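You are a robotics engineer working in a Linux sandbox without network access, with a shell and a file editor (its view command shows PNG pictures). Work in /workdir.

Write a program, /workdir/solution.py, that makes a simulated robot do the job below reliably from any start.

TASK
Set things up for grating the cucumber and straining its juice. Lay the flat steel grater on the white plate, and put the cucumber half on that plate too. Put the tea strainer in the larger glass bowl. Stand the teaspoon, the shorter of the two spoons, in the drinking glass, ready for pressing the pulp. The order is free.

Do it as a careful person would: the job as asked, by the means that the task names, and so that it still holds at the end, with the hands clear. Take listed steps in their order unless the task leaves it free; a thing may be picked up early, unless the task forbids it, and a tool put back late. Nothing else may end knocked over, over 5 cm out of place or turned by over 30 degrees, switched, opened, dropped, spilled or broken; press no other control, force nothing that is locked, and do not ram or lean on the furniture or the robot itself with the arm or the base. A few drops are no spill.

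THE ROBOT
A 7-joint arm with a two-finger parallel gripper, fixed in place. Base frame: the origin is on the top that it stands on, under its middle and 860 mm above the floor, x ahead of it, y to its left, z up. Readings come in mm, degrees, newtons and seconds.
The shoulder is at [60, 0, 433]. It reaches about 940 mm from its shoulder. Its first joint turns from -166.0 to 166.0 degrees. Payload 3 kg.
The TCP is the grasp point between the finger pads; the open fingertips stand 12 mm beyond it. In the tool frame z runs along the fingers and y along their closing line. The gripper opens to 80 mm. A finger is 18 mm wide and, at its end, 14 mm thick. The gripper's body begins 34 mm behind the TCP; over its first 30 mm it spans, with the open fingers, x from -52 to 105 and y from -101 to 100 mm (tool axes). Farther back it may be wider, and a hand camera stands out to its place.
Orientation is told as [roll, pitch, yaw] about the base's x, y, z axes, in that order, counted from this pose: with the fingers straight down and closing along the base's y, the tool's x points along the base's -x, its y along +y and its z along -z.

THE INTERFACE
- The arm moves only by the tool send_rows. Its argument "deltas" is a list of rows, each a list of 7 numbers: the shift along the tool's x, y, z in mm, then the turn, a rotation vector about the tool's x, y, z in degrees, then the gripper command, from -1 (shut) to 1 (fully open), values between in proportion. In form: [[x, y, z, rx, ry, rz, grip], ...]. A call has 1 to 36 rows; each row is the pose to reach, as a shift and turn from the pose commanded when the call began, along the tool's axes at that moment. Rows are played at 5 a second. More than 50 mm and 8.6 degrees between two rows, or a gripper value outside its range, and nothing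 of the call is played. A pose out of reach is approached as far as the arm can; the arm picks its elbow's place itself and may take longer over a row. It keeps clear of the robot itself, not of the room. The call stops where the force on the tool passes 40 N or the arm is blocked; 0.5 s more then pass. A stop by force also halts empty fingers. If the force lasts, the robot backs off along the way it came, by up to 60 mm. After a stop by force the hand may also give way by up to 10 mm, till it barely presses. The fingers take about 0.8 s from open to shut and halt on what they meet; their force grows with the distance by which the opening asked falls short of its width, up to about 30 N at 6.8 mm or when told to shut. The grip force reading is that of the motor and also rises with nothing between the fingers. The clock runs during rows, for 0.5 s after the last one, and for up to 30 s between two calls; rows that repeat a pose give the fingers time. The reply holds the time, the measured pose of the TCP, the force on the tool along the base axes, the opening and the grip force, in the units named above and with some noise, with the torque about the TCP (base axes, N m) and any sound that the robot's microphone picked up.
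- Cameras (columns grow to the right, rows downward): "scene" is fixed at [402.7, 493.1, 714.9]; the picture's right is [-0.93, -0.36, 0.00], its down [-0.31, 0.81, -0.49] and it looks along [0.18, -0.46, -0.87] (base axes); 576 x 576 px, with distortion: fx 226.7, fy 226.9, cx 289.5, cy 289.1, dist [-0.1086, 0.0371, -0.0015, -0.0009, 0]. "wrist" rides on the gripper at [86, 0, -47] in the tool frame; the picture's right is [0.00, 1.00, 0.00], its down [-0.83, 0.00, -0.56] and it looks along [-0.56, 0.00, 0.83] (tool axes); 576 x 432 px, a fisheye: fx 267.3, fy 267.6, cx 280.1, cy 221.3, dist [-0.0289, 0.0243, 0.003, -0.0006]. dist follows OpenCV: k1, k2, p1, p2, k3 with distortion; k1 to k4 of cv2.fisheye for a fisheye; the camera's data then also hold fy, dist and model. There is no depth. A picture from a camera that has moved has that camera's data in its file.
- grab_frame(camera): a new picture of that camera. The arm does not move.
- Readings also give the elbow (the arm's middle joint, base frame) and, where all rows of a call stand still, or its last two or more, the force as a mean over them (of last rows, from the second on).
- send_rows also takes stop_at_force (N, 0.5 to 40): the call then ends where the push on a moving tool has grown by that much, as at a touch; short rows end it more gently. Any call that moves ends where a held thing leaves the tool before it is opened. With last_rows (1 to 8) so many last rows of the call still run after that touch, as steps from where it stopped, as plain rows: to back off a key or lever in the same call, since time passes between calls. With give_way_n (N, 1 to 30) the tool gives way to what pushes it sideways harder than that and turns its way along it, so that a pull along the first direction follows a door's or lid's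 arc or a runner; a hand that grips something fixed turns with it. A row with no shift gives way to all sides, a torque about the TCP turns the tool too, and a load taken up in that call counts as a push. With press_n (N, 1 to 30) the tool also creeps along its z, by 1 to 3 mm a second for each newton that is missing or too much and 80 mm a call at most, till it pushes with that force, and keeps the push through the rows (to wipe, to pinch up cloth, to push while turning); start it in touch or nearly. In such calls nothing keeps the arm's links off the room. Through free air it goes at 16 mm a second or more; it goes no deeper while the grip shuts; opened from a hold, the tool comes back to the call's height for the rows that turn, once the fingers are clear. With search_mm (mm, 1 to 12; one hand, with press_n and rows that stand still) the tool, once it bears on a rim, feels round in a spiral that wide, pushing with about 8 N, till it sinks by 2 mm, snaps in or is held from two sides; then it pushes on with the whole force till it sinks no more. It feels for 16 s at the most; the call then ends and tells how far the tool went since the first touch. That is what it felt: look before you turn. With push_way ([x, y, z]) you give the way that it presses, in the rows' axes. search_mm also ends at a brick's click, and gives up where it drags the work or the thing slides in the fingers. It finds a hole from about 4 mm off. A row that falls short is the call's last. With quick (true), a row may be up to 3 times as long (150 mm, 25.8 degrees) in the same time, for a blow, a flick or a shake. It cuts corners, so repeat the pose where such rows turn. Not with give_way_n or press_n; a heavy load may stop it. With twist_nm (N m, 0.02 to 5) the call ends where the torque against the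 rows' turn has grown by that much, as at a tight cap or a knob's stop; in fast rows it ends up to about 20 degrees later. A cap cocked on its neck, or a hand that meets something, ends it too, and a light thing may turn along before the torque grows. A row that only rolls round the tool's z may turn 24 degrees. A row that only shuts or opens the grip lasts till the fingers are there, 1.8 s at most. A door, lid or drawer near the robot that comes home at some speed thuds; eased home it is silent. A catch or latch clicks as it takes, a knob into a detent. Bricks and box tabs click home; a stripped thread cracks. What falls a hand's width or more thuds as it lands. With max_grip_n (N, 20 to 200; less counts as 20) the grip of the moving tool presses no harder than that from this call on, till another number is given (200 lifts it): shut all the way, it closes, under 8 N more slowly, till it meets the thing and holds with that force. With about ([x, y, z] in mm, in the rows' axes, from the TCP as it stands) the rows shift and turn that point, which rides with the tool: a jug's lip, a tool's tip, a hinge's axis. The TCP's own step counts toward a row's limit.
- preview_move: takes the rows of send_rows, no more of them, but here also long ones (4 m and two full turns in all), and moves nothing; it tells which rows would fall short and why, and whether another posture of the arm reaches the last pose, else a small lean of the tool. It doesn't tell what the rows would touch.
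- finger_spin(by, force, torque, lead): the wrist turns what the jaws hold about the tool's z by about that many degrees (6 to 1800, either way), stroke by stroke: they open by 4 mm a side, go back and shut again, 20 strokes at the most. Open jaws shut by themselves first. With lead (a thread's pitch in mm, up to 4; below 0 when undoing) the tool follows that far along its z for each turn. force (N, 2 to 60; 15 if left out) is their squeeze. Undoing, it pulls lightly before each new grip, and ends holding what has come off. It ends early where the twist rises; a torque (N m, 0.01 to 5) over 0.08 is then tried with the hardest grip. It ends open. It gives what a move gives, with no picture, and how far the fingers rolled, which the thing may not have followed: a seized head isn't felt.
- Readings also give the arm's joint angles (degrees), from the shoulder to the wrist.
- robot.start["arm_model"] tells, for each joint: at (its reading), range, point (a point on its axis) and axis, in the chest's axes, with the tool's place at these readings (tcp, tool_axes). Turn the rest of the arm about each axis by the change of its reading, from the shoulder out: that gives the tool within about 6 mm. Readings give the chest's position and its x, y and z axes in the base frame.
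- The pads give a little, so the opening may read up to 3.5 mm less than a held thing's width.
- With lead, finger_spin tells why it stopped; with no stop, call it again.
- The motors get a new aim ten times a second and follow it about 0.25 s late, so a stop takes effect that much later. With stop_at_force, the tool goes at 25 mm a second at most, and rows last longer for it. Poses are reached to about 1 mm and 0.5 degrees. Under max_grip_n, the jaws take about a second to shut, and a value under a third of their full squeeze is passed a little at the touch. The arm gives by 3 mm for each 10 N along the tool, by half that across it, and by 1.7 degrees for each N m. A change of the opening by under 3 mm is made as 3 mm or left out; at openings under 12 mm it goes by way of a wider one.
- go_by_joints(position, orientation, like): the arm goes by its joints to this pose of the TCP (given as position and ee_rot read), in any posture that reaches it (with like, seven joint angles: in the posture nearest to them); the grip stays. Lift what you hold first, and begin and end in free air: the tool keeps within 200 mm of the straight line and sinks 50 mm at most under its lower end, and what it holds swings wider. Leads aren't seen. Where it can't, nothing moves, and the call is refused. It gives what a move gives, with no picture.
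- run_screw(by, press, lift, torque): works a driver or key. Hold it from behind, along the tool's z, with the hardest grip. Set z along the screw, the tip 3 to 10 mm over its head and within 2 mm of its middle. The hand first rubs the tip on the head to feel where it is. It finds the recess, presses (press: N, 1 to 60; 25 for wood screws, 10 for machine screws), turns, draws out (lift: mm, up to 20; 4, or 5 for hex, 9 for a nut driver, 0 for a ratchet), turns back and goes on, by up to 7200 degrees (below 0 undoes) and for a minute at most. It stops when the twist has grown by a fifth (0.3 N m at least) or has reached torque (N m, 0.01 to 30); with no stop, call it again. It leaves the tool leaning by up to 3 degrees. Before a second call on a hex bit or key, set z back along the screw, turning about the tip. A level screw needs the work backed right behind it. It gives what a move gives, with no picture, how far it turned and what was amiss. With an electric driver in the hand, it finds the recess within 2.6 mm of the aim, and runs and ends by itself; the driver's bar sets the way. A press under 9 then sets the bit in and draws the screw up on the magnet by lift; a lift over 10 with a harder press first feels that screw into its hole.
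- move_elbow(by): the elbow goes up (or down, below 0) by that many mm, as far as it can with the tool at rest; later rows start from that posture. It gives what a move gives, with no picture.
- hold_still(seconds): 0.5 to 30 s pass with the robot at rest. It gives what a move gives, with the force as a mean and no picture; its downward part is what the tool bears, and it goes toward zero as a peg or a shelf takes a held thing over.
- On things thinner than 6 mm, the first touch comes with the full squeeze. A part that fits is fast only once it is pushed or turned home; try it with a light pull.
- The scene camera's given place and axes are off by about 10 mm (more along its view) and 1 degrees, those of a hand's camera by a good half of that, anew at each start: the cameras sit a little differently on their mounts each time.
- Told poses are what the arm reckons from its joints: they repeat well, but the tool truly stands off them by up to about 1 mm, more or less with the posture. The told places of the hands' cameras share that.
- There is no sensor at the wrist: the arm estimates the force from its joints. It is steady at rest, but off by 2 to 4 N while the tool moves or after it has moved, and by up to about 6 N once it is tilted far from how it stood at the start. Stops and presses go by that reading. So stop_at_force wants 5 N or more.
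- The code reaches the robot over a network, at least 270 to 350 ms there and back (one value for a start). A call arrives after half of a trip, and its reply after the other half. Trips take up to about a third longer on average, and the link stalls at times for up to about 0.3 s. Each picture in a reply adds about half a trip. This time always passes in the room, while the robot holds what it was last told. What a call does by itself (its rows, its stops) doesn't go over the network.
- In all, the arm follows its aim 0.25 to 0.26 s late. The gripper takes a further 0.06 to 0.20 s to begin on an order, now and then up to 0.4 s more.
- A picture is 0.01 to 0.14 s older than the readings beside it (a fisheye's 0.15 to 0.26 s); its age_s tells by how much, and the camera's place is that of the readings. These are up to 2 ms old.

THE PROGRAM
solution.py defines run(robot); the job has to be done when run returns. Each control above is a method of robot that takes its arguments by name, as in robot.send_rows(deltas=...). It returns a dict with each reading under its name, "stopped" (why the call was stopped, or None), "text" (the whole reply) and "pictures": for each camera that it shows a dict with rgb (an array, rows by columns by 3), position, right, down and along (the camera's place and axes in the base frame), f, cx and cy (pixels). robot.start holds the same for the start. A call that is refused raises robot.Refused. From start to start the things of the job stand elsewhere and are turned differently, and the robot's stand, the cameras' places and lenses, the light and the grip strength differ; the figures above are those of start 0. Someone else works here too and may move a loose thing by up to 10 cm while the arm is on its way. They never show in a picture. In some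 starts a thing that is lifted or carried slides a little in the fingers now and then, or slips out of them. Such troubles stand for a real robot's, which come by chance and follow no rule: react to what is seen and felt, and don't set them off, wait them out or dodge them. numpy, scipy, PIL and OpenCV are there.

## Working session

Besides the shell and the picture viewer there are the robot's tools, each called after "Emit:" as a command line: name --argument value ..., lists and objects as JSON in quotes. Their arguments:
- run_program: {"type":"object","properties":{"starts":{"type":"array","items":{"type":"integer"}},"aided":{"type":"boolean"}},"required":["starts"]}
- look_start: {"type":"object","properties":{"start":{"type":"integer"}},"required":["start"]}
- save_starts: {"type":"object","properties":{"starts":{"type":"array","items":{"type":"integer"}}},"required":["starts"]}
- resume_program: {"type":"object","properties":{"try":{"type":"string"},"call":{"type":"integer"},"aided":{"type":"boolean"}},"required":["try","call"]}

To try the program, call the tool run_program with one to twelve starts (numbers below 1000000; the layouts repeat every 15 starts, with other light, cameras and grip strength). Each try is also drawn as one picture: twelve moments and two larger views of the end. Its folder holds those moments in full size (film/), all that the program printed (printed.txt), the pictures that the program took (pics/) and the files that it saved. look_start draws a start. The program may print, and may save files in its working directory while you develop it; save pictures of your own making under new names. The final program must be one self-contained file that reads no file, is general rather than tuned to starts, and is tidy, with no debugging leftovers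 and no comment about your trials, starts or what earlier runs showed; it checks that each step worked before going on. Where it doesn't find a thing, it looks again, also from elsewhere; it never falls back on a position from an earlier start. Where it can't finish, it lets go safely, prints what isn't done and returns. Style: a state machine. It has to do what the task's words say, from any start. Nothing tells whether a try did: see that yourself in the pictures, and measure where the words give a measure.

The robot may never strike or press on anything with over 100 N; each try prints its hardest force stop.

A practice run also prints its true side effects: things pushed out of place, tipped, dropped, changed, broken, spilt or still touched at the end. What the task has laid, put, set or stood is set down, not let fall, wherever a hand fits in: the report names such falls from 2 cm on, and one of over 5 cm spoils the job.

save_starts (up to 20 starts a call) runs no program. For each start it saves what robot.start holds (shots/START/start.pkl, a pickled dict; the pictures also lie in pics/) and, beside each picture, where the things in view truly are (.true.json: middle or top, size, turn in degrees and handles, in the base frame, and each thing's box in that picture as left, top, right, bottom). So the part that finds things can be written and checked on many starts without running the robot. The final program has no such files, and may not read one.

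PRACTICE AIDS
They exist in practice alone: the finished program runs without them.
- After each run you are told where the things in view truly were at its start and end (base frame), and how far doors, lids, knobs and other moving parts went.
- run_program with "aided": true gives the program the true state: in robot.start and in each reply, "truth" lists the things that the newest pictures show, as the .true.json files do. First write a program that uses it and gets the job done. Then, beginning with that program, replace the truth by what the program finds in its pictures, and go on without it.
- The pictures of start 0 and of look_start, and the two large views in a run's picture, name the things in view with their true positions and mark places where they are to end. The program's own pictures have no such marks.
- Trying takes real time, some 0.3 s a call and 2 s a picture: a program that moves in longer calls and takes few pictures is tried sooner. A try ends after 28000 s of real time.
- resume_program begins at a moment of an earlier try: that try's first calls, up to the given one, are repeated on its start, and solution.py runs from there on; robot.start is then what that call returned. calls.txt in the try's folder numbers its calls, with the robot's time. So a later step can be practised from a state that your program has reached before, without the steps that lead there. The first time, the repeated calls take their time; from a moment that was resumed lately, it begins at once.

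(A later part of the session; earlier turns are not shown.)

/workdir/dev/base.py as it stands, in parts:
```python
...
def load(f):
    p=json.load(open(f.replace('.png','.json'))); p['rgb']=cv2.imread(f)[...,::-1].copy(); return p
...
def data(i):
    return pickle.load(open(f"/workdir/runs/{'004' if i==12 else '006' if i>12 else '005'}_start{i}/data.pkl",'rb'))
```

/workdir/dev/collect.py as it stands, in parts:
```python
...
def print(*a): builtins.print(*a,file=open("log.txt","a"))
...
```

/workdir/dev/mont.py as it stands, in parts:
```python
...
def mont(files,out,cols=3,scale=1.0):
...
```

```bash
cd /workdir && ls -la . dev runs | head -120
```

```text
.:
total 56
drwxr-xr-x  7 agent agent  4096 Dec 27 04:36 .
drwxr-xr-x 22 root  root   4096 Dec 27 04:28 ..
drwxr-xr-x  2 agent agent  4096 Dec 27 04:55 dev
drwxr-xr-x  2 agent agent  4096 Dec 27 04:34 pics
drwxr-xr-x 19 agent agent  4096 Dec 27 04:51 runs
drwxr-xr-x 17 agent agent  4096 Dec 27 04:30 shots
-rw-r--r--  1 agent agent 21997 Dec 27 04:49 solution.py
drwxr-xr-x  3 agent agent  4096 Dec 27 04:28 start0

dev:
total 84
drwxr-xr-x 2 agent agent 4096 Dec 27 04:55 .
drwxr-xr-x 7 agent agent 4096 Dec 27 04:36 ..
-rw-r--r-- 1 agent agent 2729 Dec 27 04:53 base.py
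-rw-r--r-- 1 agent agent 3538 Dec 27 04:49 collect.py
-rw-r--r-- 1 agent agent  992 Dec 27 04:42 ctl.py
-rw-r--r-- 1 agent agent 2048 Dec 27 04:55 gt.npy
-rw-r--r-- 1 agent agent 2622 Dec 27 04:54 gt.py
-rw-r--r-- 1 agent agent  699 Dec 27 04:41 kin.py
-rw-r--r-- 1 agent agent 4272 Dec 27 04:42 lib0.py
-rw-r--r-- 1 agent agent  689 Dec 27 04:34 mont.py
-rw-r--r-- 1 agent agent 1380 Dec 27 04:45 ov.py
-rw-r--r-- 1 agent agent 2437 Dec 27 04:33 probe1.py
-rw-r--r-- 1 agent agent 1738 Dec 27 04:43 room.py
-rw-r--r-- 1 agent agent 2069 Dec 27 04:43 room2.py
-rw-r--r-- 1 agent agent 8482 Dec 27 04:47 s1_arm.py
-rw-r--r-- 1 agent agent 9977 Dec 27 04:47 s2_space.py

runs:
total 76
drwxr-xr-x 19 agent agent 4096 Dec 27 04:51 .
drwxr-xr-x  7 agent agent 4096 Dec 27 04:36 ..
drwxr-xr-x  4 agent agent 4096 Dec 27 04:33 002_start1
drwxr-xr-x  4 agent agent 4096 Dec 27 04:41 003_start4
drwxr-xr-x  4 agent agent 4096 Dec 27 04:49 004_start12
drwxr-xr-x  4 agent agent 4096 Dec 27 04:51 005_start0
drwxr-xr-x  4 agent agent 4096 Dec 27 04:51 005_start1
drwxr-xr-x  4 agent agent 4096 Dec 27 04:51 005_start10
drwxr-xr-x  4 agent agent 4096 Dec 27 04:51 005_start11
drwxr-xr-x  4 agent agent 4096 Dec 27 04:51 005_start2
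drwxr-xr-x  4 agent agent 4096 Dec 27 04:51 005_start3
drwxr-xr-x  4 agent agent 4096 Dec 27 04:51 005_start4
drwxr-xr-x  4 agent agent 4096 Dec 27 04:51 005_start5
drwxr-xr-x  4 agent agent 4096 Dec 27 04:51 005_start6
drwxr-xr-x  4 agent agent 4096 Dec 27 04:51 005_start7
drwxr-xr-x  4 agent agent 4096 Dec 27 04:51 005_start8
drwxr-xr-x  4 agent agent 4096 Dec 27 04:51 005_start9
drwxr-xr-x  4 agent agent 4096 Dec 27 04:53 006_start13
drwxr-xr-x  4 agent agent 4096 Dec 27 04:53 006_start14
```

```bash
cd /workdir/dev && cat s1_arm.py s2_space.py
```

```text
import itertools
from dataclasses import dataclass, field

import cv2
import numpy as np
from scipy import ndimage
from scipy.optimize import least_squares
from scipy.sparse.csgraph import dijkstra
from scipy.spatial.transform import Rotation

# Lengths are in mm, angles in degrees, places in the base frame. The table top is z = 0.

UP = np.array([0.0, 0.0, 1.0])


# ---------------------------------------------------------------- geometry

def turn(axis, angle):
    """Rotation matrices about the x, y or z axis (0, 1, 2) for an array of angles."""
    angle = np.radians(angle)
    i, j = (axis + 1) % 3, (axis + 2) % 3
    m = np.zeros(np.shape(angle) + (3, 3))
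    m[..., axis, axis] = 1
    m[..., i, i] = m[..., j, j] = np.cos(angle)
    m[..., j, i] = np.sin(angle)
    m[..., i, j] = -np.sin(angle)
    return m


def frame(place=(0, 0, 0), yaw=0.0, pitch=0.0, roll=0.0):
    """4 x 4 poses; the arguments broadcast. A positive pitch lowers the x axis."""
    axes = turn(2, yaw) @ turn(1, pitch) @ turn(0, roll)
    place = np.asarray(place, float)
    pose = np.zeros(np.broadcast_shapes(axes.shape[:-2], place.shape[:-1]) + (4, 4))
    pose[..., :3, :3], pose[..., :3, 3], pose[..., 3, 3] = axes, place, 1
    return pose


def apply(pose, points):
    return np.asarray(points) @ np.swapaxes(pose[..., :3, :3], -1, -2) + pose[..., None, :3, 3]


def shifted(pose, by):
    pose = pose.copy()
    pose[..., :3, 3] += by
    return pose


def heading(vector):
    return np.degrees(np.arctan2(vector[..., 1], vector[..., 0]))


def unit(angle):
    return turn(2, angle)[..., 0]


def wrap(angle):
    return (angle + 180) % 360 - 180


def length(vector):
    return np.linalg.norm(vector, axis=-1)


def pose_gap(a, b):
    """Distance and angle between two poses."""
    return length(a[:3, 3] - b[:3, 3]), np.degrees(Rotation.from_matrix(a[:3, :3].T @ b[:3, :3]).magnitude())


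def between(a, b, step, angle_step=6.0):
    """Poses along the straight way from a to b, the last of them b."""
    distance, angle = pose_gap(a, b)
    count = max(1, int(np.ceil(max(distance / step, angle / angle_step))))
    share = np.arange(1, count + 1)[:, None] / count
    poses = frame(a[:3, 3] + share * (b[:3, 3] - a[:3, 3]))
    spin = Rotation.from_matrix(a[:3, :3].T @ b[:3, :3]).as_rotvec()
    poses[:, :3, :3] = a[:3, :3] @ Rotation.from_rotvec(share * spin).as_matrix()
    return poses


def combinations(*values):
    """One array for each argument; together they run through all combinations."""
    return np.array(list(itertools.product(*values)), float).T


# ---------------------------------------------------------------- the arm

SHOULDER = np.array([60.0, 0.0, 433.0])
UPPER_ARM, FOREARM, ELBOW_OFFSET, WRIST_OFFSET, TOOL_LENGTH = 316.0, 384.0, 82.5, 88.0, 207.0
LINK_STEPS = np.array([[0, 0, 0], [0, 0, 0], [ELBOW_OFFSET, 0, UPPER_ARM], [-ELBOW_OFFSET, 0, FOREARM],
                       [0, 0, 0], [-WRIST_OFFSET, 0, 0], [0, 0, TOOL_LENGTH]])
JOINT_AXES = (2, 1, 2, 1, 2, 1, 2)
JOINT_LOW = np.array([-160, -95, -160, 34, -160, -27, -203])
JOINT_HIGH = np.array([160, 95, 160, 168, 160, 150, 113])
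DOWN = frame(pitch=180)
FULL_OPENING = 80.0
FINGERTIP = np.array([9.0, 14.0, 12.0])     # half its width, its thickness, its length beyond the TCP

# Balls (x, y, z, radius) that cover the links, each in the frame of its own joint.
LINK_BALLS = {
    2: [(0, 0, 170, 65), (20, 20, 250, 68), (82, 50, 316, 62)],
    3: [(0, -50, 0, 62), (-60, -10, 70, 66), (-82, 0, 130, 62)],
    4: [(0, 0, -200, 58), (0, 45, -150, 56), (0, 75, -90, 52), (0, 80, -35, 52), (0, 78, 0, 56)],
    5: [(0, 0, 0, 58), (-45, 0, 0, 56), (-88, 0, 20, 50), (-88, 0, -35, 52)],
}
HAND_BALLS = np.array(
    [(x, y, -46, 12) for x in (-9, 9) for y in np.linspace(-90, 90, 11)]
    + [(0, y, -72, 29) for y in np.linspace(-75, 75, 5)]
    + [(0, 0, -125, 47), (0, -68, -128, 38), (0, 75, -105, 22),
       (94, 0, -59, 21), (68, 0, -76, 11), (48, 0, -87, 12), (-40, 0, -64, 19), (-40, 0, -82, 19)])


def finger_balls(opening):
    return np.array([(x, side * (opening / 2 + y), z, radius) for side in (-1, 1)
                     for x, y, z, radius in [(-3, 7, 5, 7), (3, 7, 5, 7), (0, 8, -6, 9), (0, 14, -17, 10),
                                             (0, 17, -27, 11)]])


def fingertip_corners(opening):
    x, y = combinations((-FINGERTIP[0], FINGERTIP[0]), (-opening / 2 - FINGERTIP[1], opening / 2 + FINGERTIP[1]))
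    return np.column_stack([x, y, np.full(4, FINGERTIP[2])])


def link_frames(joints):
    """The frames of the seven joints and of the TCP, for joint angles of shape (..., 7)."""
    joints = np.asarray(joints, float)
    frames = np.zeros(joints.shape[:-1] + (8, 4, 4))
    frames[..., 3, 3] = 1
    axes, place = np.eye(3), SHOULDER
    for i in range(7):
        axes = axes @ turn(JOINT_AXES[i], joints[..., i])
        frames[..., i, :3, :3], frames[..., i, :3, 3] = axes, place
        place = place + axes @ LINK_STEPS[i]
    frames[..., 7, :3, :3], frames[..., 7, :3, 3] = axes, place
    return frames


def tool_pose(joints):
    return link_frames(joints)[..., 7, :, :]


def postures(poses):
    """All postures that reach each of the poses, by steps of the last joint: (pose index, joints)."""
    last = np.arange(JOINT_LOW[6], JOINT_HIGH[6], 3.0)
    axes = poses[:, None, :3, :3] @ turn(2, -last)
    reach = poses[:, None, :3, 3] - TOOL_LENGTH * axes[..., 2] + WRIST_OFFSET * axes[..., 0] - SHOULDER
    upper, fore = np.hypot(UPPER_ARM, ELBOW_OFFSET), np.hypot(FOREARM, ELBOW_OFFSET)
    bend = ((reach ** 2).sum(-1) - upper ** 2 - fore ** 2) / (2 * upper * fore)
    q4 = np.arccos(np.clip(bend, -1, 1)) + np.arctan(ELBOW_OFFSET / UPPER_ARM) + np.arctan(ELBOW_OFFSET / FOREARM)
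    across = ELBOW_OFFSET * (np.cos(q4) - 1) - UPPER_ARM * np.sin(q4)
    along = ELBOW_OFFSET * np.sin(q4) + UPPER_ARM * np.cos(q4) + FOREARM
    local = np.einsum("nkij,nki->nkj", axes, reach)
    sine = -local[..., 1] / across
    index, k = np.nonzero((abs(bend) < 1) & (abs(sine) < 1))
    q5 = np.arcsin(sine[index, k])
    q5, index, k = np.r_[q5, np.pi - q5], np.r_[index, index], np.r_[k, k]
    q6 = np.arctan2(across[index, k] * np.cos(q5), along[index, k]) - np.arctan2(*local[index, k].T[[0, 2]])
    q4, q5, q6 = np.degrees(q4[index, k]), wrap(np.degrees(q5)), wrap(np.degrees(q6))
    m = axes[index, k] @ turn(1, -q6) @ turn(2, -q5) @ turn(1, -q4)
    sign = np.where(m[:, 2, 0] <= 0, 1, -1)
    q1 = heading(sign[:, None] * m[:, :2, 2])
    q2 = sign * np.degrees(np.arccos(np.clip(m[:, 2, 2], -1, 1)))
    q3 = np.degrees(np.arctan2(sign * m[:, 2, 1], -sign * m[:, 2, 0]))
    joints = np.column_stack([q1, q2, q3, q4, q5, q6, last[k]])
    inside = within_limits(joints)
    return index[inside], joints[inside]


def within_limits(joints, slack=0.0):
    return ((joints > JOINT_LOW - slack) & (joints < JOINT_HIGH + slack)).all(-1)


def awkwardness(joints):
    """Grows as the elbow swings aside, the wrist rolls over or a joint nears its limit."""
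    room = np.minimum(joints - JOINT_LOW, JOINT_HIGH - joints)
    swing = joints[..., 2] * np.sin(np.radians(np.maximum(abs(joints[..., 1]), 15)))
    return (swing / 25) ** 2 + (joints[..., 4] / 90) ** 2 + (np.maximum(0, 1 - room / 15) ** 2).sum(-1)


def follow(joints, poses):
    """The postures that the arm takes along rows (least joint motion), or None if it falls short."""
    joints, way = np.array(joints, float), []
    for pose in poses:
        for _ in range(4):
            frames = link_frames(joints)
            axes, tool = frames[np.arange(7), :3, JOINT_AXES], frames[7]
            jacobian = np.vstack([np.cross(axes, tool[:3, 3] - frames[:7, :3, 3]).T / 1000, axes.T])
            error = np.r_[(pose[:3, 3] - tool[:3, 3]) / 1000, cv2.Rodrigues(pose[:3, :3] @ tool[:3, :3].T)[0][:, 0]]
            if length(error) < 2e-4:
                break
            step = jacobian.T @ np.linalg.solve(jacobian @ jacobian.T + 1e-6 * np.eye(6), error)
            joints = joints + np.degrees(step)
        if length(error) > 3e-3 or not within_limits(joints, slack=3.0):
            return None
        way.append(joints)
    return np.array(way)


def arm_balls(frames):
    """Middles and radii of the balls round the links, for link frames."""
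    balls = [np.array(b, float) for b in LINK_BALLS.values()]
    middles = [apply(frames[..., i, :, :], b[:, :3]) for i, b in zip(LINK_BALLS, balls)]
    return np.concatenate(middles, -2), np.concatenate(balls)[:, 3]


# ---------------------------------------------------------------- free space

TABLE_HALF = np.array([750.0, 400.0])       # in the table's frame, y points to the wall
NO_LOAD = np.zeros((0, 4))


@dataclass
class Block:
    """An upright box, rounded by a radius; with no size but the radius it is a cylinder."""
    pose: np.ndarray
    half: tuple
    heights: tuple
    margin: float
    radius: float = 0.0

    def distance(self, points):
        local = abs((points[..., :2] - self.pose[:2, 3]) @ self.pose[:2, :2])
        x, y = local[..., 0] - self.half[0], local[..., 1] - self.half[1]
        side = np.hypot(np.maximum(x, 0), np.maximum(y, 0)) + np.minimum(np.maximum(x, y), 0) - self.radius
        over = np.maximum(points[..., 2] - self.heights[1], self.heights[0] - points[..., 2])
        outside = np.hypot(np.maximum(side, 0), np.maximum(over, 0))
        return outside + np.minimum(np.maximum(side, over), 0) - self.margin


@dataclass
class Vessel:
    """A hollow round thing, given by the line of its inner wall as (radius, height) points."""
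    middle: np.ndarray
    profile: tuple
    margin: float

    def distance(self, points):
        spot = length(points[..., :2] - self.middle[:2]) + 1j * points[..., 2]
        corners = [complex(*corner) for corner in self.profile]
        gaps = [abs(spot - a - np.clip(((spot - a) / (b - a)).real, 0, 1) * (b - a))
                for a, b in zip(corners, corners[1:])]
        return np.min(gaps, axis=0) - self.margin


def block(pose, xs, ys, heights, margin):
    return Block(pose @ frame([np.mean(xs), np.mean(ys), 0]), (np.ptp(xs) / 2, np.ptp(ys) / 2), heights, margin)


def post(place, radius, top, margin):
    return Block(frame([place[0], place[1], 0]), (0, 0), (-50, top), margin, radius)


STAND = [block(frame(), (-190, 151), (-135, 203), (70, 108), 12), post((0, 0), 125, 75, 12),
         post((-155, 170), 32, 1300, 20)]
COLUMN = [post(SHOULDER, 85, 490, 15), block(frame(), (-95, 110), (-95, 95), (100, 220), 15)]


def furniture(table):
    """The wall with its shelf and brackets, and what stands beyond the table's two ends."""
    return [block(table, (-2000, 2000), (412, 900), (-900, 2000), 15),
            block(table, (-665, 345), (224, 450), (545, 800), 22),
            *[block(table, (x - 15, x + 15), ys, (low, 560), 22)
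              for x in (-540, 220) for ys, low in (((370, 450), 355), ((320, 450), 440), ((250, 450), 500))],
            block(table, (-1500, -770), (-230, 450), (-900, 330), 15),
            block(table, (770, 1500), (-230, 450), (-900, 280), 15)]


def clearance(obstacles, middles, radii):
    """The least free distance of balls of shape (..., n, 3) from the obstacles."""
    least = np.full(middles.shape[:-2], np.inf)
    for obstacle in obstacles if len(radii) else ():
        least = np.minimum(least, (obstacle.distance(middles) - radii).min(-1))
    return least


@dataclass
class Space:
    """The obstacles of a move, the opening of the fingers, and balls round what they hold (tool frame)."""
    obstacles: list
    opening: float = FULL_OPENING
    load: np.ndarray = field(default_factory=NO_LOAD.copy)

    def hand_room(self, poses):
        """Free distance round the hand. Fingers and load may come down to the table, the rest may not."""
        balls = np.vstack([HAND_BALLS, finger_balls(self.opening), self.load])
        middles = apply(poses, balls[:, :3])
        over_table = (middles[..., :len(HAND_BALLS), 2] - HAND_BALLS[:, 3]).min(-1) - 5
        return np.minimum(clearance(self.obstacles + STAND + COLUMN, middles, balls[:, 3]), over_table)

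    def arm_room(self, joints):
        middles, radii = arm_balls(link_frames(joints))
        outer = slice(-len(LINK_BALLS[4]) - len(LINK_BALLS[5]), None)
        return np.minimum.reduce([clearance(self.obstacles + STAND, middles, radii),
                                  clearance(COLUMN, middles[..., outer, :], radii[outer]),
                                  (middles[..., 2] - radii).min(-1) - 15])

    def travel_room(self, joints):
        """Free distance for free moves, in which fingers and load keep off the table too."""
        poses = tool_pose(joints)
        balls = np.vstack([finger_balls(self.opening), self.load])
        over_table = (apply(poses, balls[:, :3])[..., 2] - balls[:, 3]).min(-1) - 5
        return np.minimum.reduce([self.hand_room(poses), self.arm_room(joints), over_table])

    def best_postures(self, poses, near, tries=10):
        """For each pose its cheapest free posture and the cost of that, which is infinite if there is none."""
        best, costs = np.zeros((len(poses), 7)), np.full(len(poses), np.inf)
        index, joints = postures(poses)
        cost = awkwardness(joints) + 0.3 * length(joints - near) / 90
        order = np.lexsort((cost, index))
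        rank = np.arange(len(order)) - np.searchsorted(index[order], index[order])
        order = order[(rank % 2 == 0) & (rank < 2 * tries)]
        index, joints = index[order], joints[order]
        room = self.arm_room(joints)
        cost = np.where(room > 0, cost[order] + np.maximum(0, 1 - room / 30) ** 2, np.inf)
        order = np.argsort(-cost)
        best[index[order]], costs[index[order]] = joints[order], cost[order]
        return best, costs

    def route(self, start, goal, margin=15.0):
        """Postures that lead from start to goal by straight, free legs in joint space, or None."""
        ends = np.array([start, goal])
        end_room, end_places = np.minimum(self.travel_room(ends), margin) - 2, tool_pose(ends)[:, :3, 3]

        def free(joints):
            away = length(tool_pose(joints)[:, None, :3, 3] - end_places)
            return self.travel_room(joints) > np.minimum(margin, (end_room + 0.1 * away).min(-1))

        rng = np.random.default_rng(0)
        for count, spread in ((0, 0), (150, 12), (400, 30)):
            vias = start + rng.random((count, 1)) * (goal - start) + rng.normal(0, spread, (count, 7))
            vias = vias[within_limits(vias)]
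            nodes = np.vstack([ends, vias[free(vias)] if count else vias])
            places = tool_pose(nodes)[:, :3, 3]
            costs = length(nodes[:, None] - nodes) + 0.2 * length(places[:, None] - places) + 20
            proven = set()
            for _ in range(1 + count):
                before = dijkstra(costs, indices=0, return_predecessors=True)[1]
                if before[1] < 0:
                    break
                path = [1]
                while path[0] != 0:
                    path.insert(0, before[path[0]])
                for a, b in zip(path, path[1:]):
                    if (a, b) not in proven:
                        steps = int(abs(nodes[a] - nodes[b]).max() / 1.5) + 2
                        if not free(np.linspace(nodes[a], nodes[b], steps)).all():
                            costs[a, b] = costs[b, a] = 0
                            break
                        proven.add((a, b))
                else:
                    return nodes[path[1:]]
        return None


# ---------------------------------------------------------------- driving the arm

class Trouble(Exception):
    """A step did not come off."""


class Arm:
    """Moves the robot and keeps its newest reading and the pose that it was last told."""

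    def __init__(self, robot):
        self.robot = robot
        self.grip = 1.0
        self.take(robot.start)

    def take(self, reading, told=None):
        """Notes a reply; tells whether the tool got to the pose that it was told."""
        self.reading = reading
        roll, pitch, yaw = reading["ee_rot"]
        self.pose = frame(reading["position"], yaw, pitch, roll) @ DOWN
        self.joints = np.array(reading["joint angles"], float)
        self.width = reading["width"]
        distance, angle = pose_gap(self.pose, self.pose if told is None else told)
        arrived = not reading["stopped"] and distance < 2.0 and angle < 1.0
        self.told = told if arrived and told is not None else self.pose
        return arrived

    def play(self, poses, **options):
        """Plays the poses as rows; tells whether all of them were reached."""
        for first in range(0, len(poses), 36):
            part = np.array(poses[first:first + 36])
            steps = np.linalg.inv(self.told) @ part
            rows = np.column_stack([steps[:, :3, 3], Rotation.from_matrix(steps[:, :3, :3]).as_rotvec(degrees=True),
                                    np.full(len(part), self.grip)])
            if not self.take(self.robot.send_rows(deltas=rows.tolist(), **options), part[-1]):
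                return False
        return True

    def glide(self, goal, step=20.0, **options):
        return self.play(between(self.told, goal, step), **options)

    def set_opening(self, opening, **options):
        self.grip = 2 * opening / FULL_OPENING - 1
        self.play([self.told] * 3, **options)

    def swing(self, goal):
        """Goes straight in joint space, in pieces short enough for the tool to keep near each chord."""
        way = np.linspace(self.joints, goal, 21)
        places = tool_pose(way)[:, :3, 3]
        bulge = length(places - np.linspace(places[0], places[-1], 21)).max()
        if bulge > 120 or places[:, 2].min() < min(places[0, 2], places[-1, 2]) - 30:
            return self.swing(way[10]) and self.swing(goal)
        pose = tool_pose(goal)
        angles = Rotation.from_matrix((pose @ DOWN)[:3, :3]).as_euler("xyz", degrees=True)
        try:
            reply = self.robot.go_by_joints(position=pose[:3, 3].tolist(), orientation=angles.tolist(),
                                            like=np.asarray(goal).tolist())
        except self.robot.Refused as refusal:
            print("move refused:", refusal)
            return False
        return self.take(reply, pose)

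    def travel(self, goal, space):
        route = space.route(self.joints, goal)
        return route is not None and all(self.swing(posture) for posture in route)
```

```bash
cd /workdir/dev && cat collect.py base.py gt.py mont.py
```

```text
import pickle, time, builtins
def print(*a): builtins.print(*a,file=open("log.txt","a"))
FR={(462,289):(0,0,0),(419,326):(0,0,0),(376,-210):(-45,50,50),(498,227):(0,-50,50),(455,-105):(-45,0,50),(191,-466):(-90,-50,0),(444,209):(0,0,0),(500,142):(0,0,0),(557,322):(0,-100,50),(423,226):(0,0,50),(271,-56):(-90,400,0),(520,169):(0,-50,50),(476,208):(0,-50,50),(557,124):(0,-50,0),(626,180):(0,-100,0)}
CAMERA=frame([86,0,-47]); CAMERA[:3,:3]=np.array([[0,1,0],[-0.8266,0,-0.5627],[-0.5627,0,0.8266]]).T
def look(arm,space,target,dist,slant=0,others=(),wide=None):
    sl,az,roll=combinations((0,15,30,45,55),range(0,360,30),range(0,360,30))
    cam=frame(target,az,sl)@frame(yaw=roll-az)@frame([0,0,dist])@frame(roll=180)@frame(roll=-12)
    poses=cam@np.linalg.inv(CAMERA)
    cost=((sl-slant)/15)**2*0.7
    for o in others: cost=cost+6*np.maximum(0,(cam[:,:3,0]@o[:3,0]))**2+2*np.maximum(0,1-length(cam[:,:3,3]-o[:3,3])/100)
    if wide is not None: cost=cost+2*(1-(cam[:,:3,0]@unit(wide))**2)
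    ok=space.hand_room(poses)>25; poses,cost,cam=poses[ok],cost[ok],cam[ok]
    J,c=space.best_postures(poses,arm.joints); cost=cost+c
    for k in np.argsort(cost)[:5]:
        if not np.isfinite(cost[k]): break
        q0=arm.joints; t0=arm.reading['t']
        ok=arm.travel(J[k],space)
        print('look',np.round(target),ok,round(cost[k],1),J[k].round(),'off',abs(arm.joints-J[k]).max().round(1),'gap',np.round(pose_gap(arm.pose,poses[k]),1),'dq',abs(q0-J[k]).max().round(),'dt',round(arm.reading['t']-t0,1),arm.reading['stopped'])
        if ok: return cam[k]
    print('NO LOOK',target)
def run(robot):
    arm=Arm(robot); T={t['name']:t for t in robot.start['truth']}
    a,bx,by=FR[tuple(int(v) for v in T['plate']['centre'][:2])]
    table=frame(yaw=a)@frame([510-bx,285-by,0]); shots=[]
    def snap(tag,cam='wrist'):
        g=robot.grab_frame(camera=cam)
        for t in g['truth']: T[t['name']]=t
        shots.append(dict(tag=tag,pic=g['pictures'][cam],pose=arm.pose,width=arm.width,q=arm.joints,truth=g['truth']))
    space=Space(furniture(table)+[block(table,(-150,400),(240,400),(0,153),5),post(T['tumbler']['centre'],42,93,5),post(T['large glass bowl']['centre'],82,70,5)])
    az0=heading(arm.pose[:3,3]-SHOULDER)
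    def ring(az): return frame([60,0,0],az)@frame([340,0,320],0,-10)@DOWN
    arm.glide(frame(ring(az0)[:3,3],0)@DOWN,40)
    for az in sorted((-100,-35,30,95),key=lambda v:v*np.sign(-az0+0.1)):
        J,c=space.best_postures(ring(az)[None],arm.joints); ok=arm.travel(J[0],space); print('ring',az,ok,J[0].round(),c.round(1),arm.joints,arm.reading['t']); snap('ring')
    snap('scene','scene')
    for x,y in [(-340,-280),(-60,-280),(220,-280),(260,0),(200,170),(-60,100),(-320,150),(-280,-50)]:
        p=apply(table,[[x,y,0]])[0]
        if length(p[:2]-[0,30])<200: continue
        if look(arm,space,p,330) is not None: snap('survey')
    for name,zc,d in [('large glass bowl',60,200),('plate',20,250),('tumbler',80,190),('teaspoon',5,170),('grater',0,210),('cucumber half',20,170),('tea strainer',25,190)]:
        c=np.array(T[name]['centre']); c[2]=zc; others=[]
        for k in range(3 if name in('grater','plate','teaspoon') else 2):
            o=look(arm,space,c,d,slant=(0,30,15)[k],others=others)
            if o is not None: snap(name); others.append(o)
    p=apply(table,[[60,-150,0]])[0]
    look(arm,space,p,150,slant=15)
    for w in (80,50,20,0):
        arm.set_opening(w); snap('fingers')
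    pickle.dump(dict(shots=shots,table=table,start=robot.start,T=T),open('data.pkl','wb'))
import numpy as np, cv2, json, pickle, glob, os, sys
from scipy.spatial.transform import Rotation as Rot
from mont import mont
def load(f):
    p=json.load(open(f.replace('.png','.json'))); p['rgb']=cv2.imread(f)[...,::-1].copy(); return p
class Cam:
    def __init__(s,p,corr=None):
        s.p=p; s.rgb=p['rgb']; s.C=np.array(p['position'],float)
        s.R=Rot.from_matrix(np.array([p['right'],p['down'],p['along']],float).T).as_matrix()
        if corr is not None:
            s.C=s.C+s.R@corr[:3]; s.R=s.R@Rot.from_rotvec(corr[3:6],degrees=True).as_matrix()
        s.fish=p['model']=='fisheye'; s.k=np.array(p['dist']); s.f=np.array([p['f'],p['fy']]); s.c=np.array([p['cx'],p['cy']])
    def proj(s,P):
        q=(P-s.C)@s.R; r=np.hypot(q[...,0],q[...,1])+1e-9; th=np.arctan2(r,q[...,2]); k=s.k
        if s.fish:
            t2=th*th; d=th*(1+t2*(k[0]+t2*(k[1]+t2*(k[2]+t2*k[3])))); xy=q[...,:2]*(d/r)[...,None]; ok=th<1.06
        else:
            xy=q[...,:2]/np.maximum(q[...,2:],1e-3); x,y=xy[...,0],xy[...,1]; r2=x*x+y*y; g=1+r2*(k[0]+r2*(k[1]+r2*k[4]))
            xy=np.stack([x*g+2*k[2]*x*y+k[3]*(r2+2*x*x),y*g+k[2]*(r2+2*y*y)+2*k[3]*x*y],-1); ok=th<1.12
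        uv=xy*s.f+s.c; h,w=s.rgb.shape[:2]
        return uv, ok&(uv[...,0]>0)&(uv[...,0]<w-1)&(uv[...,1]>0)&(uv[...,1]<h-1)
    def ray(s,uv):
        xy=((np.array(uv,float)-s.c)/s.f).reshape(-1,1,2)
        n=(cv2.fisheye.undistortPoints(xy,np.eye(3),s.k) if s.fish else cv2.undistortPoints(xy,np.eye(3),s.k)).reshape(-1,2)
        d=np.c_[n,np.ones(len(n))]@s.R.T; return d/np.linalg.norm(d,axis=1,keepdims=True)
    def hit(s,uv,z):
        d=s.ray(uv); return s.C+d*((z-s.C[2])/d[:,2])[:,None]
    def sample(s,P,interp=cv2.INTER_CUBIC):
        uv,ok=s.proj(P); uv=uv.astype(np.float32)
        im=cv2.remap(s.rgb,uv[...,0],uv[...,1],interp); im[~ok]=0; return im,ok
def rot2(a): a=np.radians(a); return np.array([[np.cos(a),-np.sin(a)],[np.sin(a),np.cos(a)]])
def truth(i):
    T={}
    for c in('scene','wrist'):
        for t in json.load(open(f'/workdir/shots/{i}/pics/000_{c}.true.json'))['things']: T.setdefault(t['name'],t)
    return T
# table frame of layout: base = rot2(a)@T + o
FR={0:(0,0,0),1:(0,0,0),2:(-45,556,214),3:(0,50,-50),4:(-45,591,178),5:(-90,0,0),6:(0,0,0),7:(0,0,0),8:(0,100,-50),9:(0,0,-50),10:(-90,0,0),11:(0,50,-50),12:(0,50,-50),13:(0,50,0),14:(0,100,0)}
def frame(i):
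    a,x,y=FR[i%15]
    if a==-45: return a,np.array([x,y])-rot2(a)@[292,594]
    if i%15==10: return a,np.array([606,-140])-rot2(a)@[540,606]
    if i%15==5: return a,np.array([0,-50.])
    return a,np.array([x,y],float)
def data(i):
    return pickle.load(open(f"/workdir/runs/{'004' if i==12 else '006' if i>12 else '005'}_start{i}/data.pkl",'rb'))
from base import *
from scipy.optimize import least_squares
from scipy import ndimage as ni
def gray(c):
    if not hasattr(c,'g'): c.g=cv2.GaussianBlur(c.rgb.astype(np.float32).mean(2),(0,0),0.8)
    return c.g
def meas(cam,g,P,Tn,rng,kind):
    uv,ok=cam.proj(P); uv2,_=cam.proj(P+Tn*0.5); t=uv2-uv; t/=np.linalg.norm(t,axis=1,keepdims=True); n=np.c_[t[:,1],-t[:,0]]
    s=np.arange(-rng-3,rng+3.01,0.25); q=uv[:,None]+n[:,None]*s[None,:,None]
    pr=np.mean([ni.map_coordinates(g,[(q+t[:,None]*k)[...,1],(q+t[:,None]*k)[...,0]],order=1) for k in(-1.5,0,1.5)],0)
    r=ni.gaussian_filter1d(pr,4,order=2,axis=1)*16 if kind=='ridge' else abs(ni.gaussian_filter1d(pr,2,order=1,axis=1))*4
    r=r[:,12:-12]; k=r.argmax(1); v=r.max(1); ok&=(k>0)&(k<r.shape[1]-1)&(v>3)&(uv[:,1]<275)&(uv[:,1]>6)
    return uv+n*s[12:-12][k][:,None],n,ok
def solve(i):
    D=data(i); S=[s for s in D['shots'] if s['tag'] not in('scene',)]; S=S[:-3]; tb=D['table']
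    G=[gray(Cam(s['pic'])) for s in S]
    last={t['name']:t for t in D['start']['truth']}; TR=[]
    for s in S:
        for t in s['truth']: last[t['name']]=t
        TR.append(dict(last))
    a=np.linspace(0,2*np.pi,48,endpoint=False); ring=np.c_[np.cos(a),np.sin(a),0*a]; tang=np.c_[-np.sin(a),np.cos(a),0*a]
    xs=np.linspace(-300,740,80); ys=np.linspace(-390,-50,20)
    def model(x,k):
        c=np.array(TR[k]['tumbler']['centre'])*[1,1,0]; p=np.array(TR[k]['plate']['centre'])*[1,1,0]
        e=np.c_[xs,-400+x[14]+xs*x[15]/1000,0*xs]@tb[:3,:3].T+tb[:3,3]
        return [(c+[x[6],x[7],91.5+x[8]]+ring*(38.5+x[9]),tang,'ridge'),(p+[x[10],x[11],20+x[12]]+ring*(111+x[13]),tang,'edge'),(e,np.tile(tb[:3,0],(80,1)),'edge')]
    x=np.zeros(16)
    for rng in(14,10,6,4,3,2):
        M=[]
        for k,s in enumerate(S):
            cam=Cam(s['pic'],x[:6])
            for j,(P,Tn,kind) in enumerate(model(x,k)):
                u,n,ok=meas(cam,G[k],P,Tn,rng,kind); ok&=np.linalg.norm(P-cam.C,axis=1)<600
                if ok.sum()>8: M.append((k,j,u[ok],n[ok],ok))
        def res(x):
            r=[]; cams={k:(Cam(S[k]['pic'],x[:6]),model(x,k)) for k in {m[0] for m in M}}
            for k,j,u,n,ok in M: r.append(((cams[k][0].proj(cams[k][1][j][0][ok])[0]-u)*n).sum(1)*(1,0.5,1)[j])
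            return np.r_[np.concatenate(r),x[6:9]*2,x[10:13]*1]
        s=least_squares(res,x,loss='cauchy',f_scale=max(0.5,rng/5),max_nfev=10); x=s.x
    print(i,x.round(2).tolist(),np.median(abs(s.fun)).round(2),len(s.fun),flush=True); return x
if __name__=='__main__':
    X=np.array([solve(i) for i in range(15)]); np.save('gt.npy',X); print(X.mean(0).round(2),X.std(0).round(2))
import sys,cv2,numpy as np
def mont(files,out,cols=3,scale=1.0):
    ims=[cv2.imread(f) if isinstance(f,str) else f for f in files]
    ims=[cv2.cvtColor(i,cv2.COLOR_GRAY2BGR) if i.ndim==2 else i for i in ims]
    ims=[cv2.resize(i,None,fx=scale,fy=scale,interpolation=cv2.INTER_CUBIC if scale>1 else cv2.INTER_AREA) for i in ims]
    h=max(i.shape[0] for i in ims); w=max(i.shape[1] for i in ims)
    rows=(len(ims)+cols-1)//cols
    M=np.zeros((h*rows,w*cols,3),np.uint8)
    for k,i in enumerate(ims): M[k//cols*h:k//cols*h+i.shape[0],k%cols*w:k%cols*w+i.shape[1]]=i
    cv2.imwrite(out,M)
if __name__=='__main__':
    mont(sys.argv[4:],sys.argv[1],int(sys.argv[2]),float(sys.argv[3]))
```

View /workdir/start0/pics/000_scene.png

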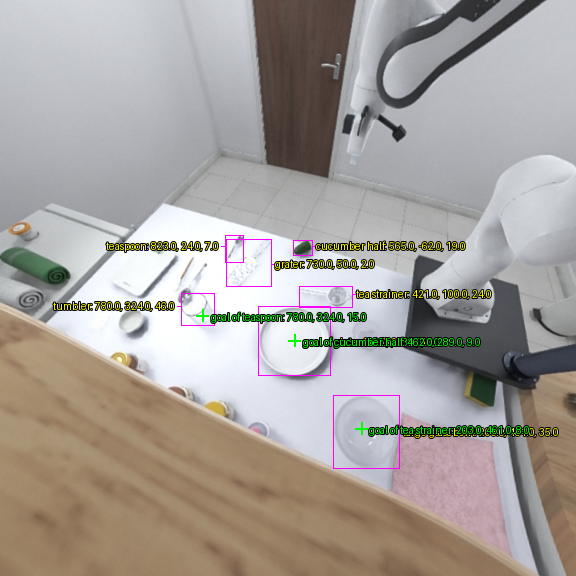

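```bash
cd /workdir/dev && cat > v1.py <<'E'
from base import *
ims=[]
for i in (0,3,8,13):
    S=[s for s in data(i)['shots'] if s['tag']=='fingers']
    ims+= [S[0]['pic']['rgb'][...,::-1], S[3]['pic']['rgb'][...,::-1]]
mont(ims,'/tmp/a.png',3,1)
print(np.load('gt.npy')[:,:6].round(1))
print(json.dumps(json.load(open('/workdir/shots/0/pics/000_scene.true.json')))[:5000])
E
python v1.py
```

```text
[[  6.   -0.3  -3.9  -0.5   0.3  -0.9]
 [  3.   -0.5   1.8  -0.6  -0.   -0.6]
 [ -1.7  -1.4  -5.6  -0.   -0.3   0.1]
 [  0.4   2.4 -14.7  -0.4  -0.2  -0.2]
 [  2.2  -0.3  -0.6   0.4   0.    0.2]
 [ -2.7  -1.2 -15.    0.3   0.3   0.5]
 [ -4.9   4.4   6.3  -0.4  -0.3  -0.4]
 [ -0.6   1.2  -8.9  -0.1   0.2  -0.1]
 [  2.1   5.1  -3.1   0.1  -0.3   0.2]
 [ -4.3   1.2   7.7  -0.3  -0.4  -0.5]
 [  4.6   4.4   1.9  -0.3  -0.3   0.1]
 [  2.3   4.5  -3.8   0.   -0.1   0.3]
 [ -2.3   3.6  -2.1  -0.5   0.1  -0.5]
 [  3.6   2.4  -4.9  -0.5   0.2   0.1]
 [  7.8  -3.8  -1.1   0.3  -0.4   0.2]]
{"time_s": 0.0, "things": [{"name": "grater", "centre": [730.0, 50.0, 2.0], "size": [69.0, 249.0, 6.0], "yaw": -9.0, "tilt": 0, "foot_top_z": [-1.0, 5.0], "box": [226, 239, 271, 286]}, {"name": "plate", "centre": [462.0, 289.0, 11.0], "size": [223.0, 223.0, 22.0], "yaw": -168.0, "tilt": 0, "foot_top_z": [0.0, 22.0], "box": [258, 306, 330, 375]}, {"name": "cucumber half", "centre": [565.0, -62.0, 19.0], "size": [71.0, 41.0, 41.0], "yaw": -127.0, "tilt": 3, "foot_top_z": [-3.0, 42.0], "box": [293, 240, 312, 255]}, {"name": "tea strainer", "centre": [421.0, 100.0, 24.0], "size": [184.0, 65.0, 47.0], "yaw": -177.0, "tilt": 0, "foot_top_z": [0.0, 47.0], "handles": [[461.0, 102.0, 14.0]], "box": [299, 286, 352, 307]}, {"name": "large glass bowl", "centre": [203.0, 461.0, 35.0], "size": [160.0, 158.0, 69.0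], "yaw": -5.0, "tilt": 0, "foot_top_z": [0.0, 69.0], "box": [333, 395, 399, 468]}, {"name": "teaspoon", "centre": [823.0, 24.0, 7.0], "size": [140.0, 29.0, 14.0], "yaw": -89.0, "tilt": 0, "foot_top_z": [0.0, 14.0], "handles": [[823.0, 43.0, 7.0]], "box": [225, 235, 243, 262]}, {"name": "tumbler", "centre": [780.0, 324.0, 46.0], "size": [80.0, 78.0, 92.0], "yaw": -42.0, "tilt": 0, "foot_top_z": [0.0, 92.0], "box": [181, 293, 214, 325]}]}
```

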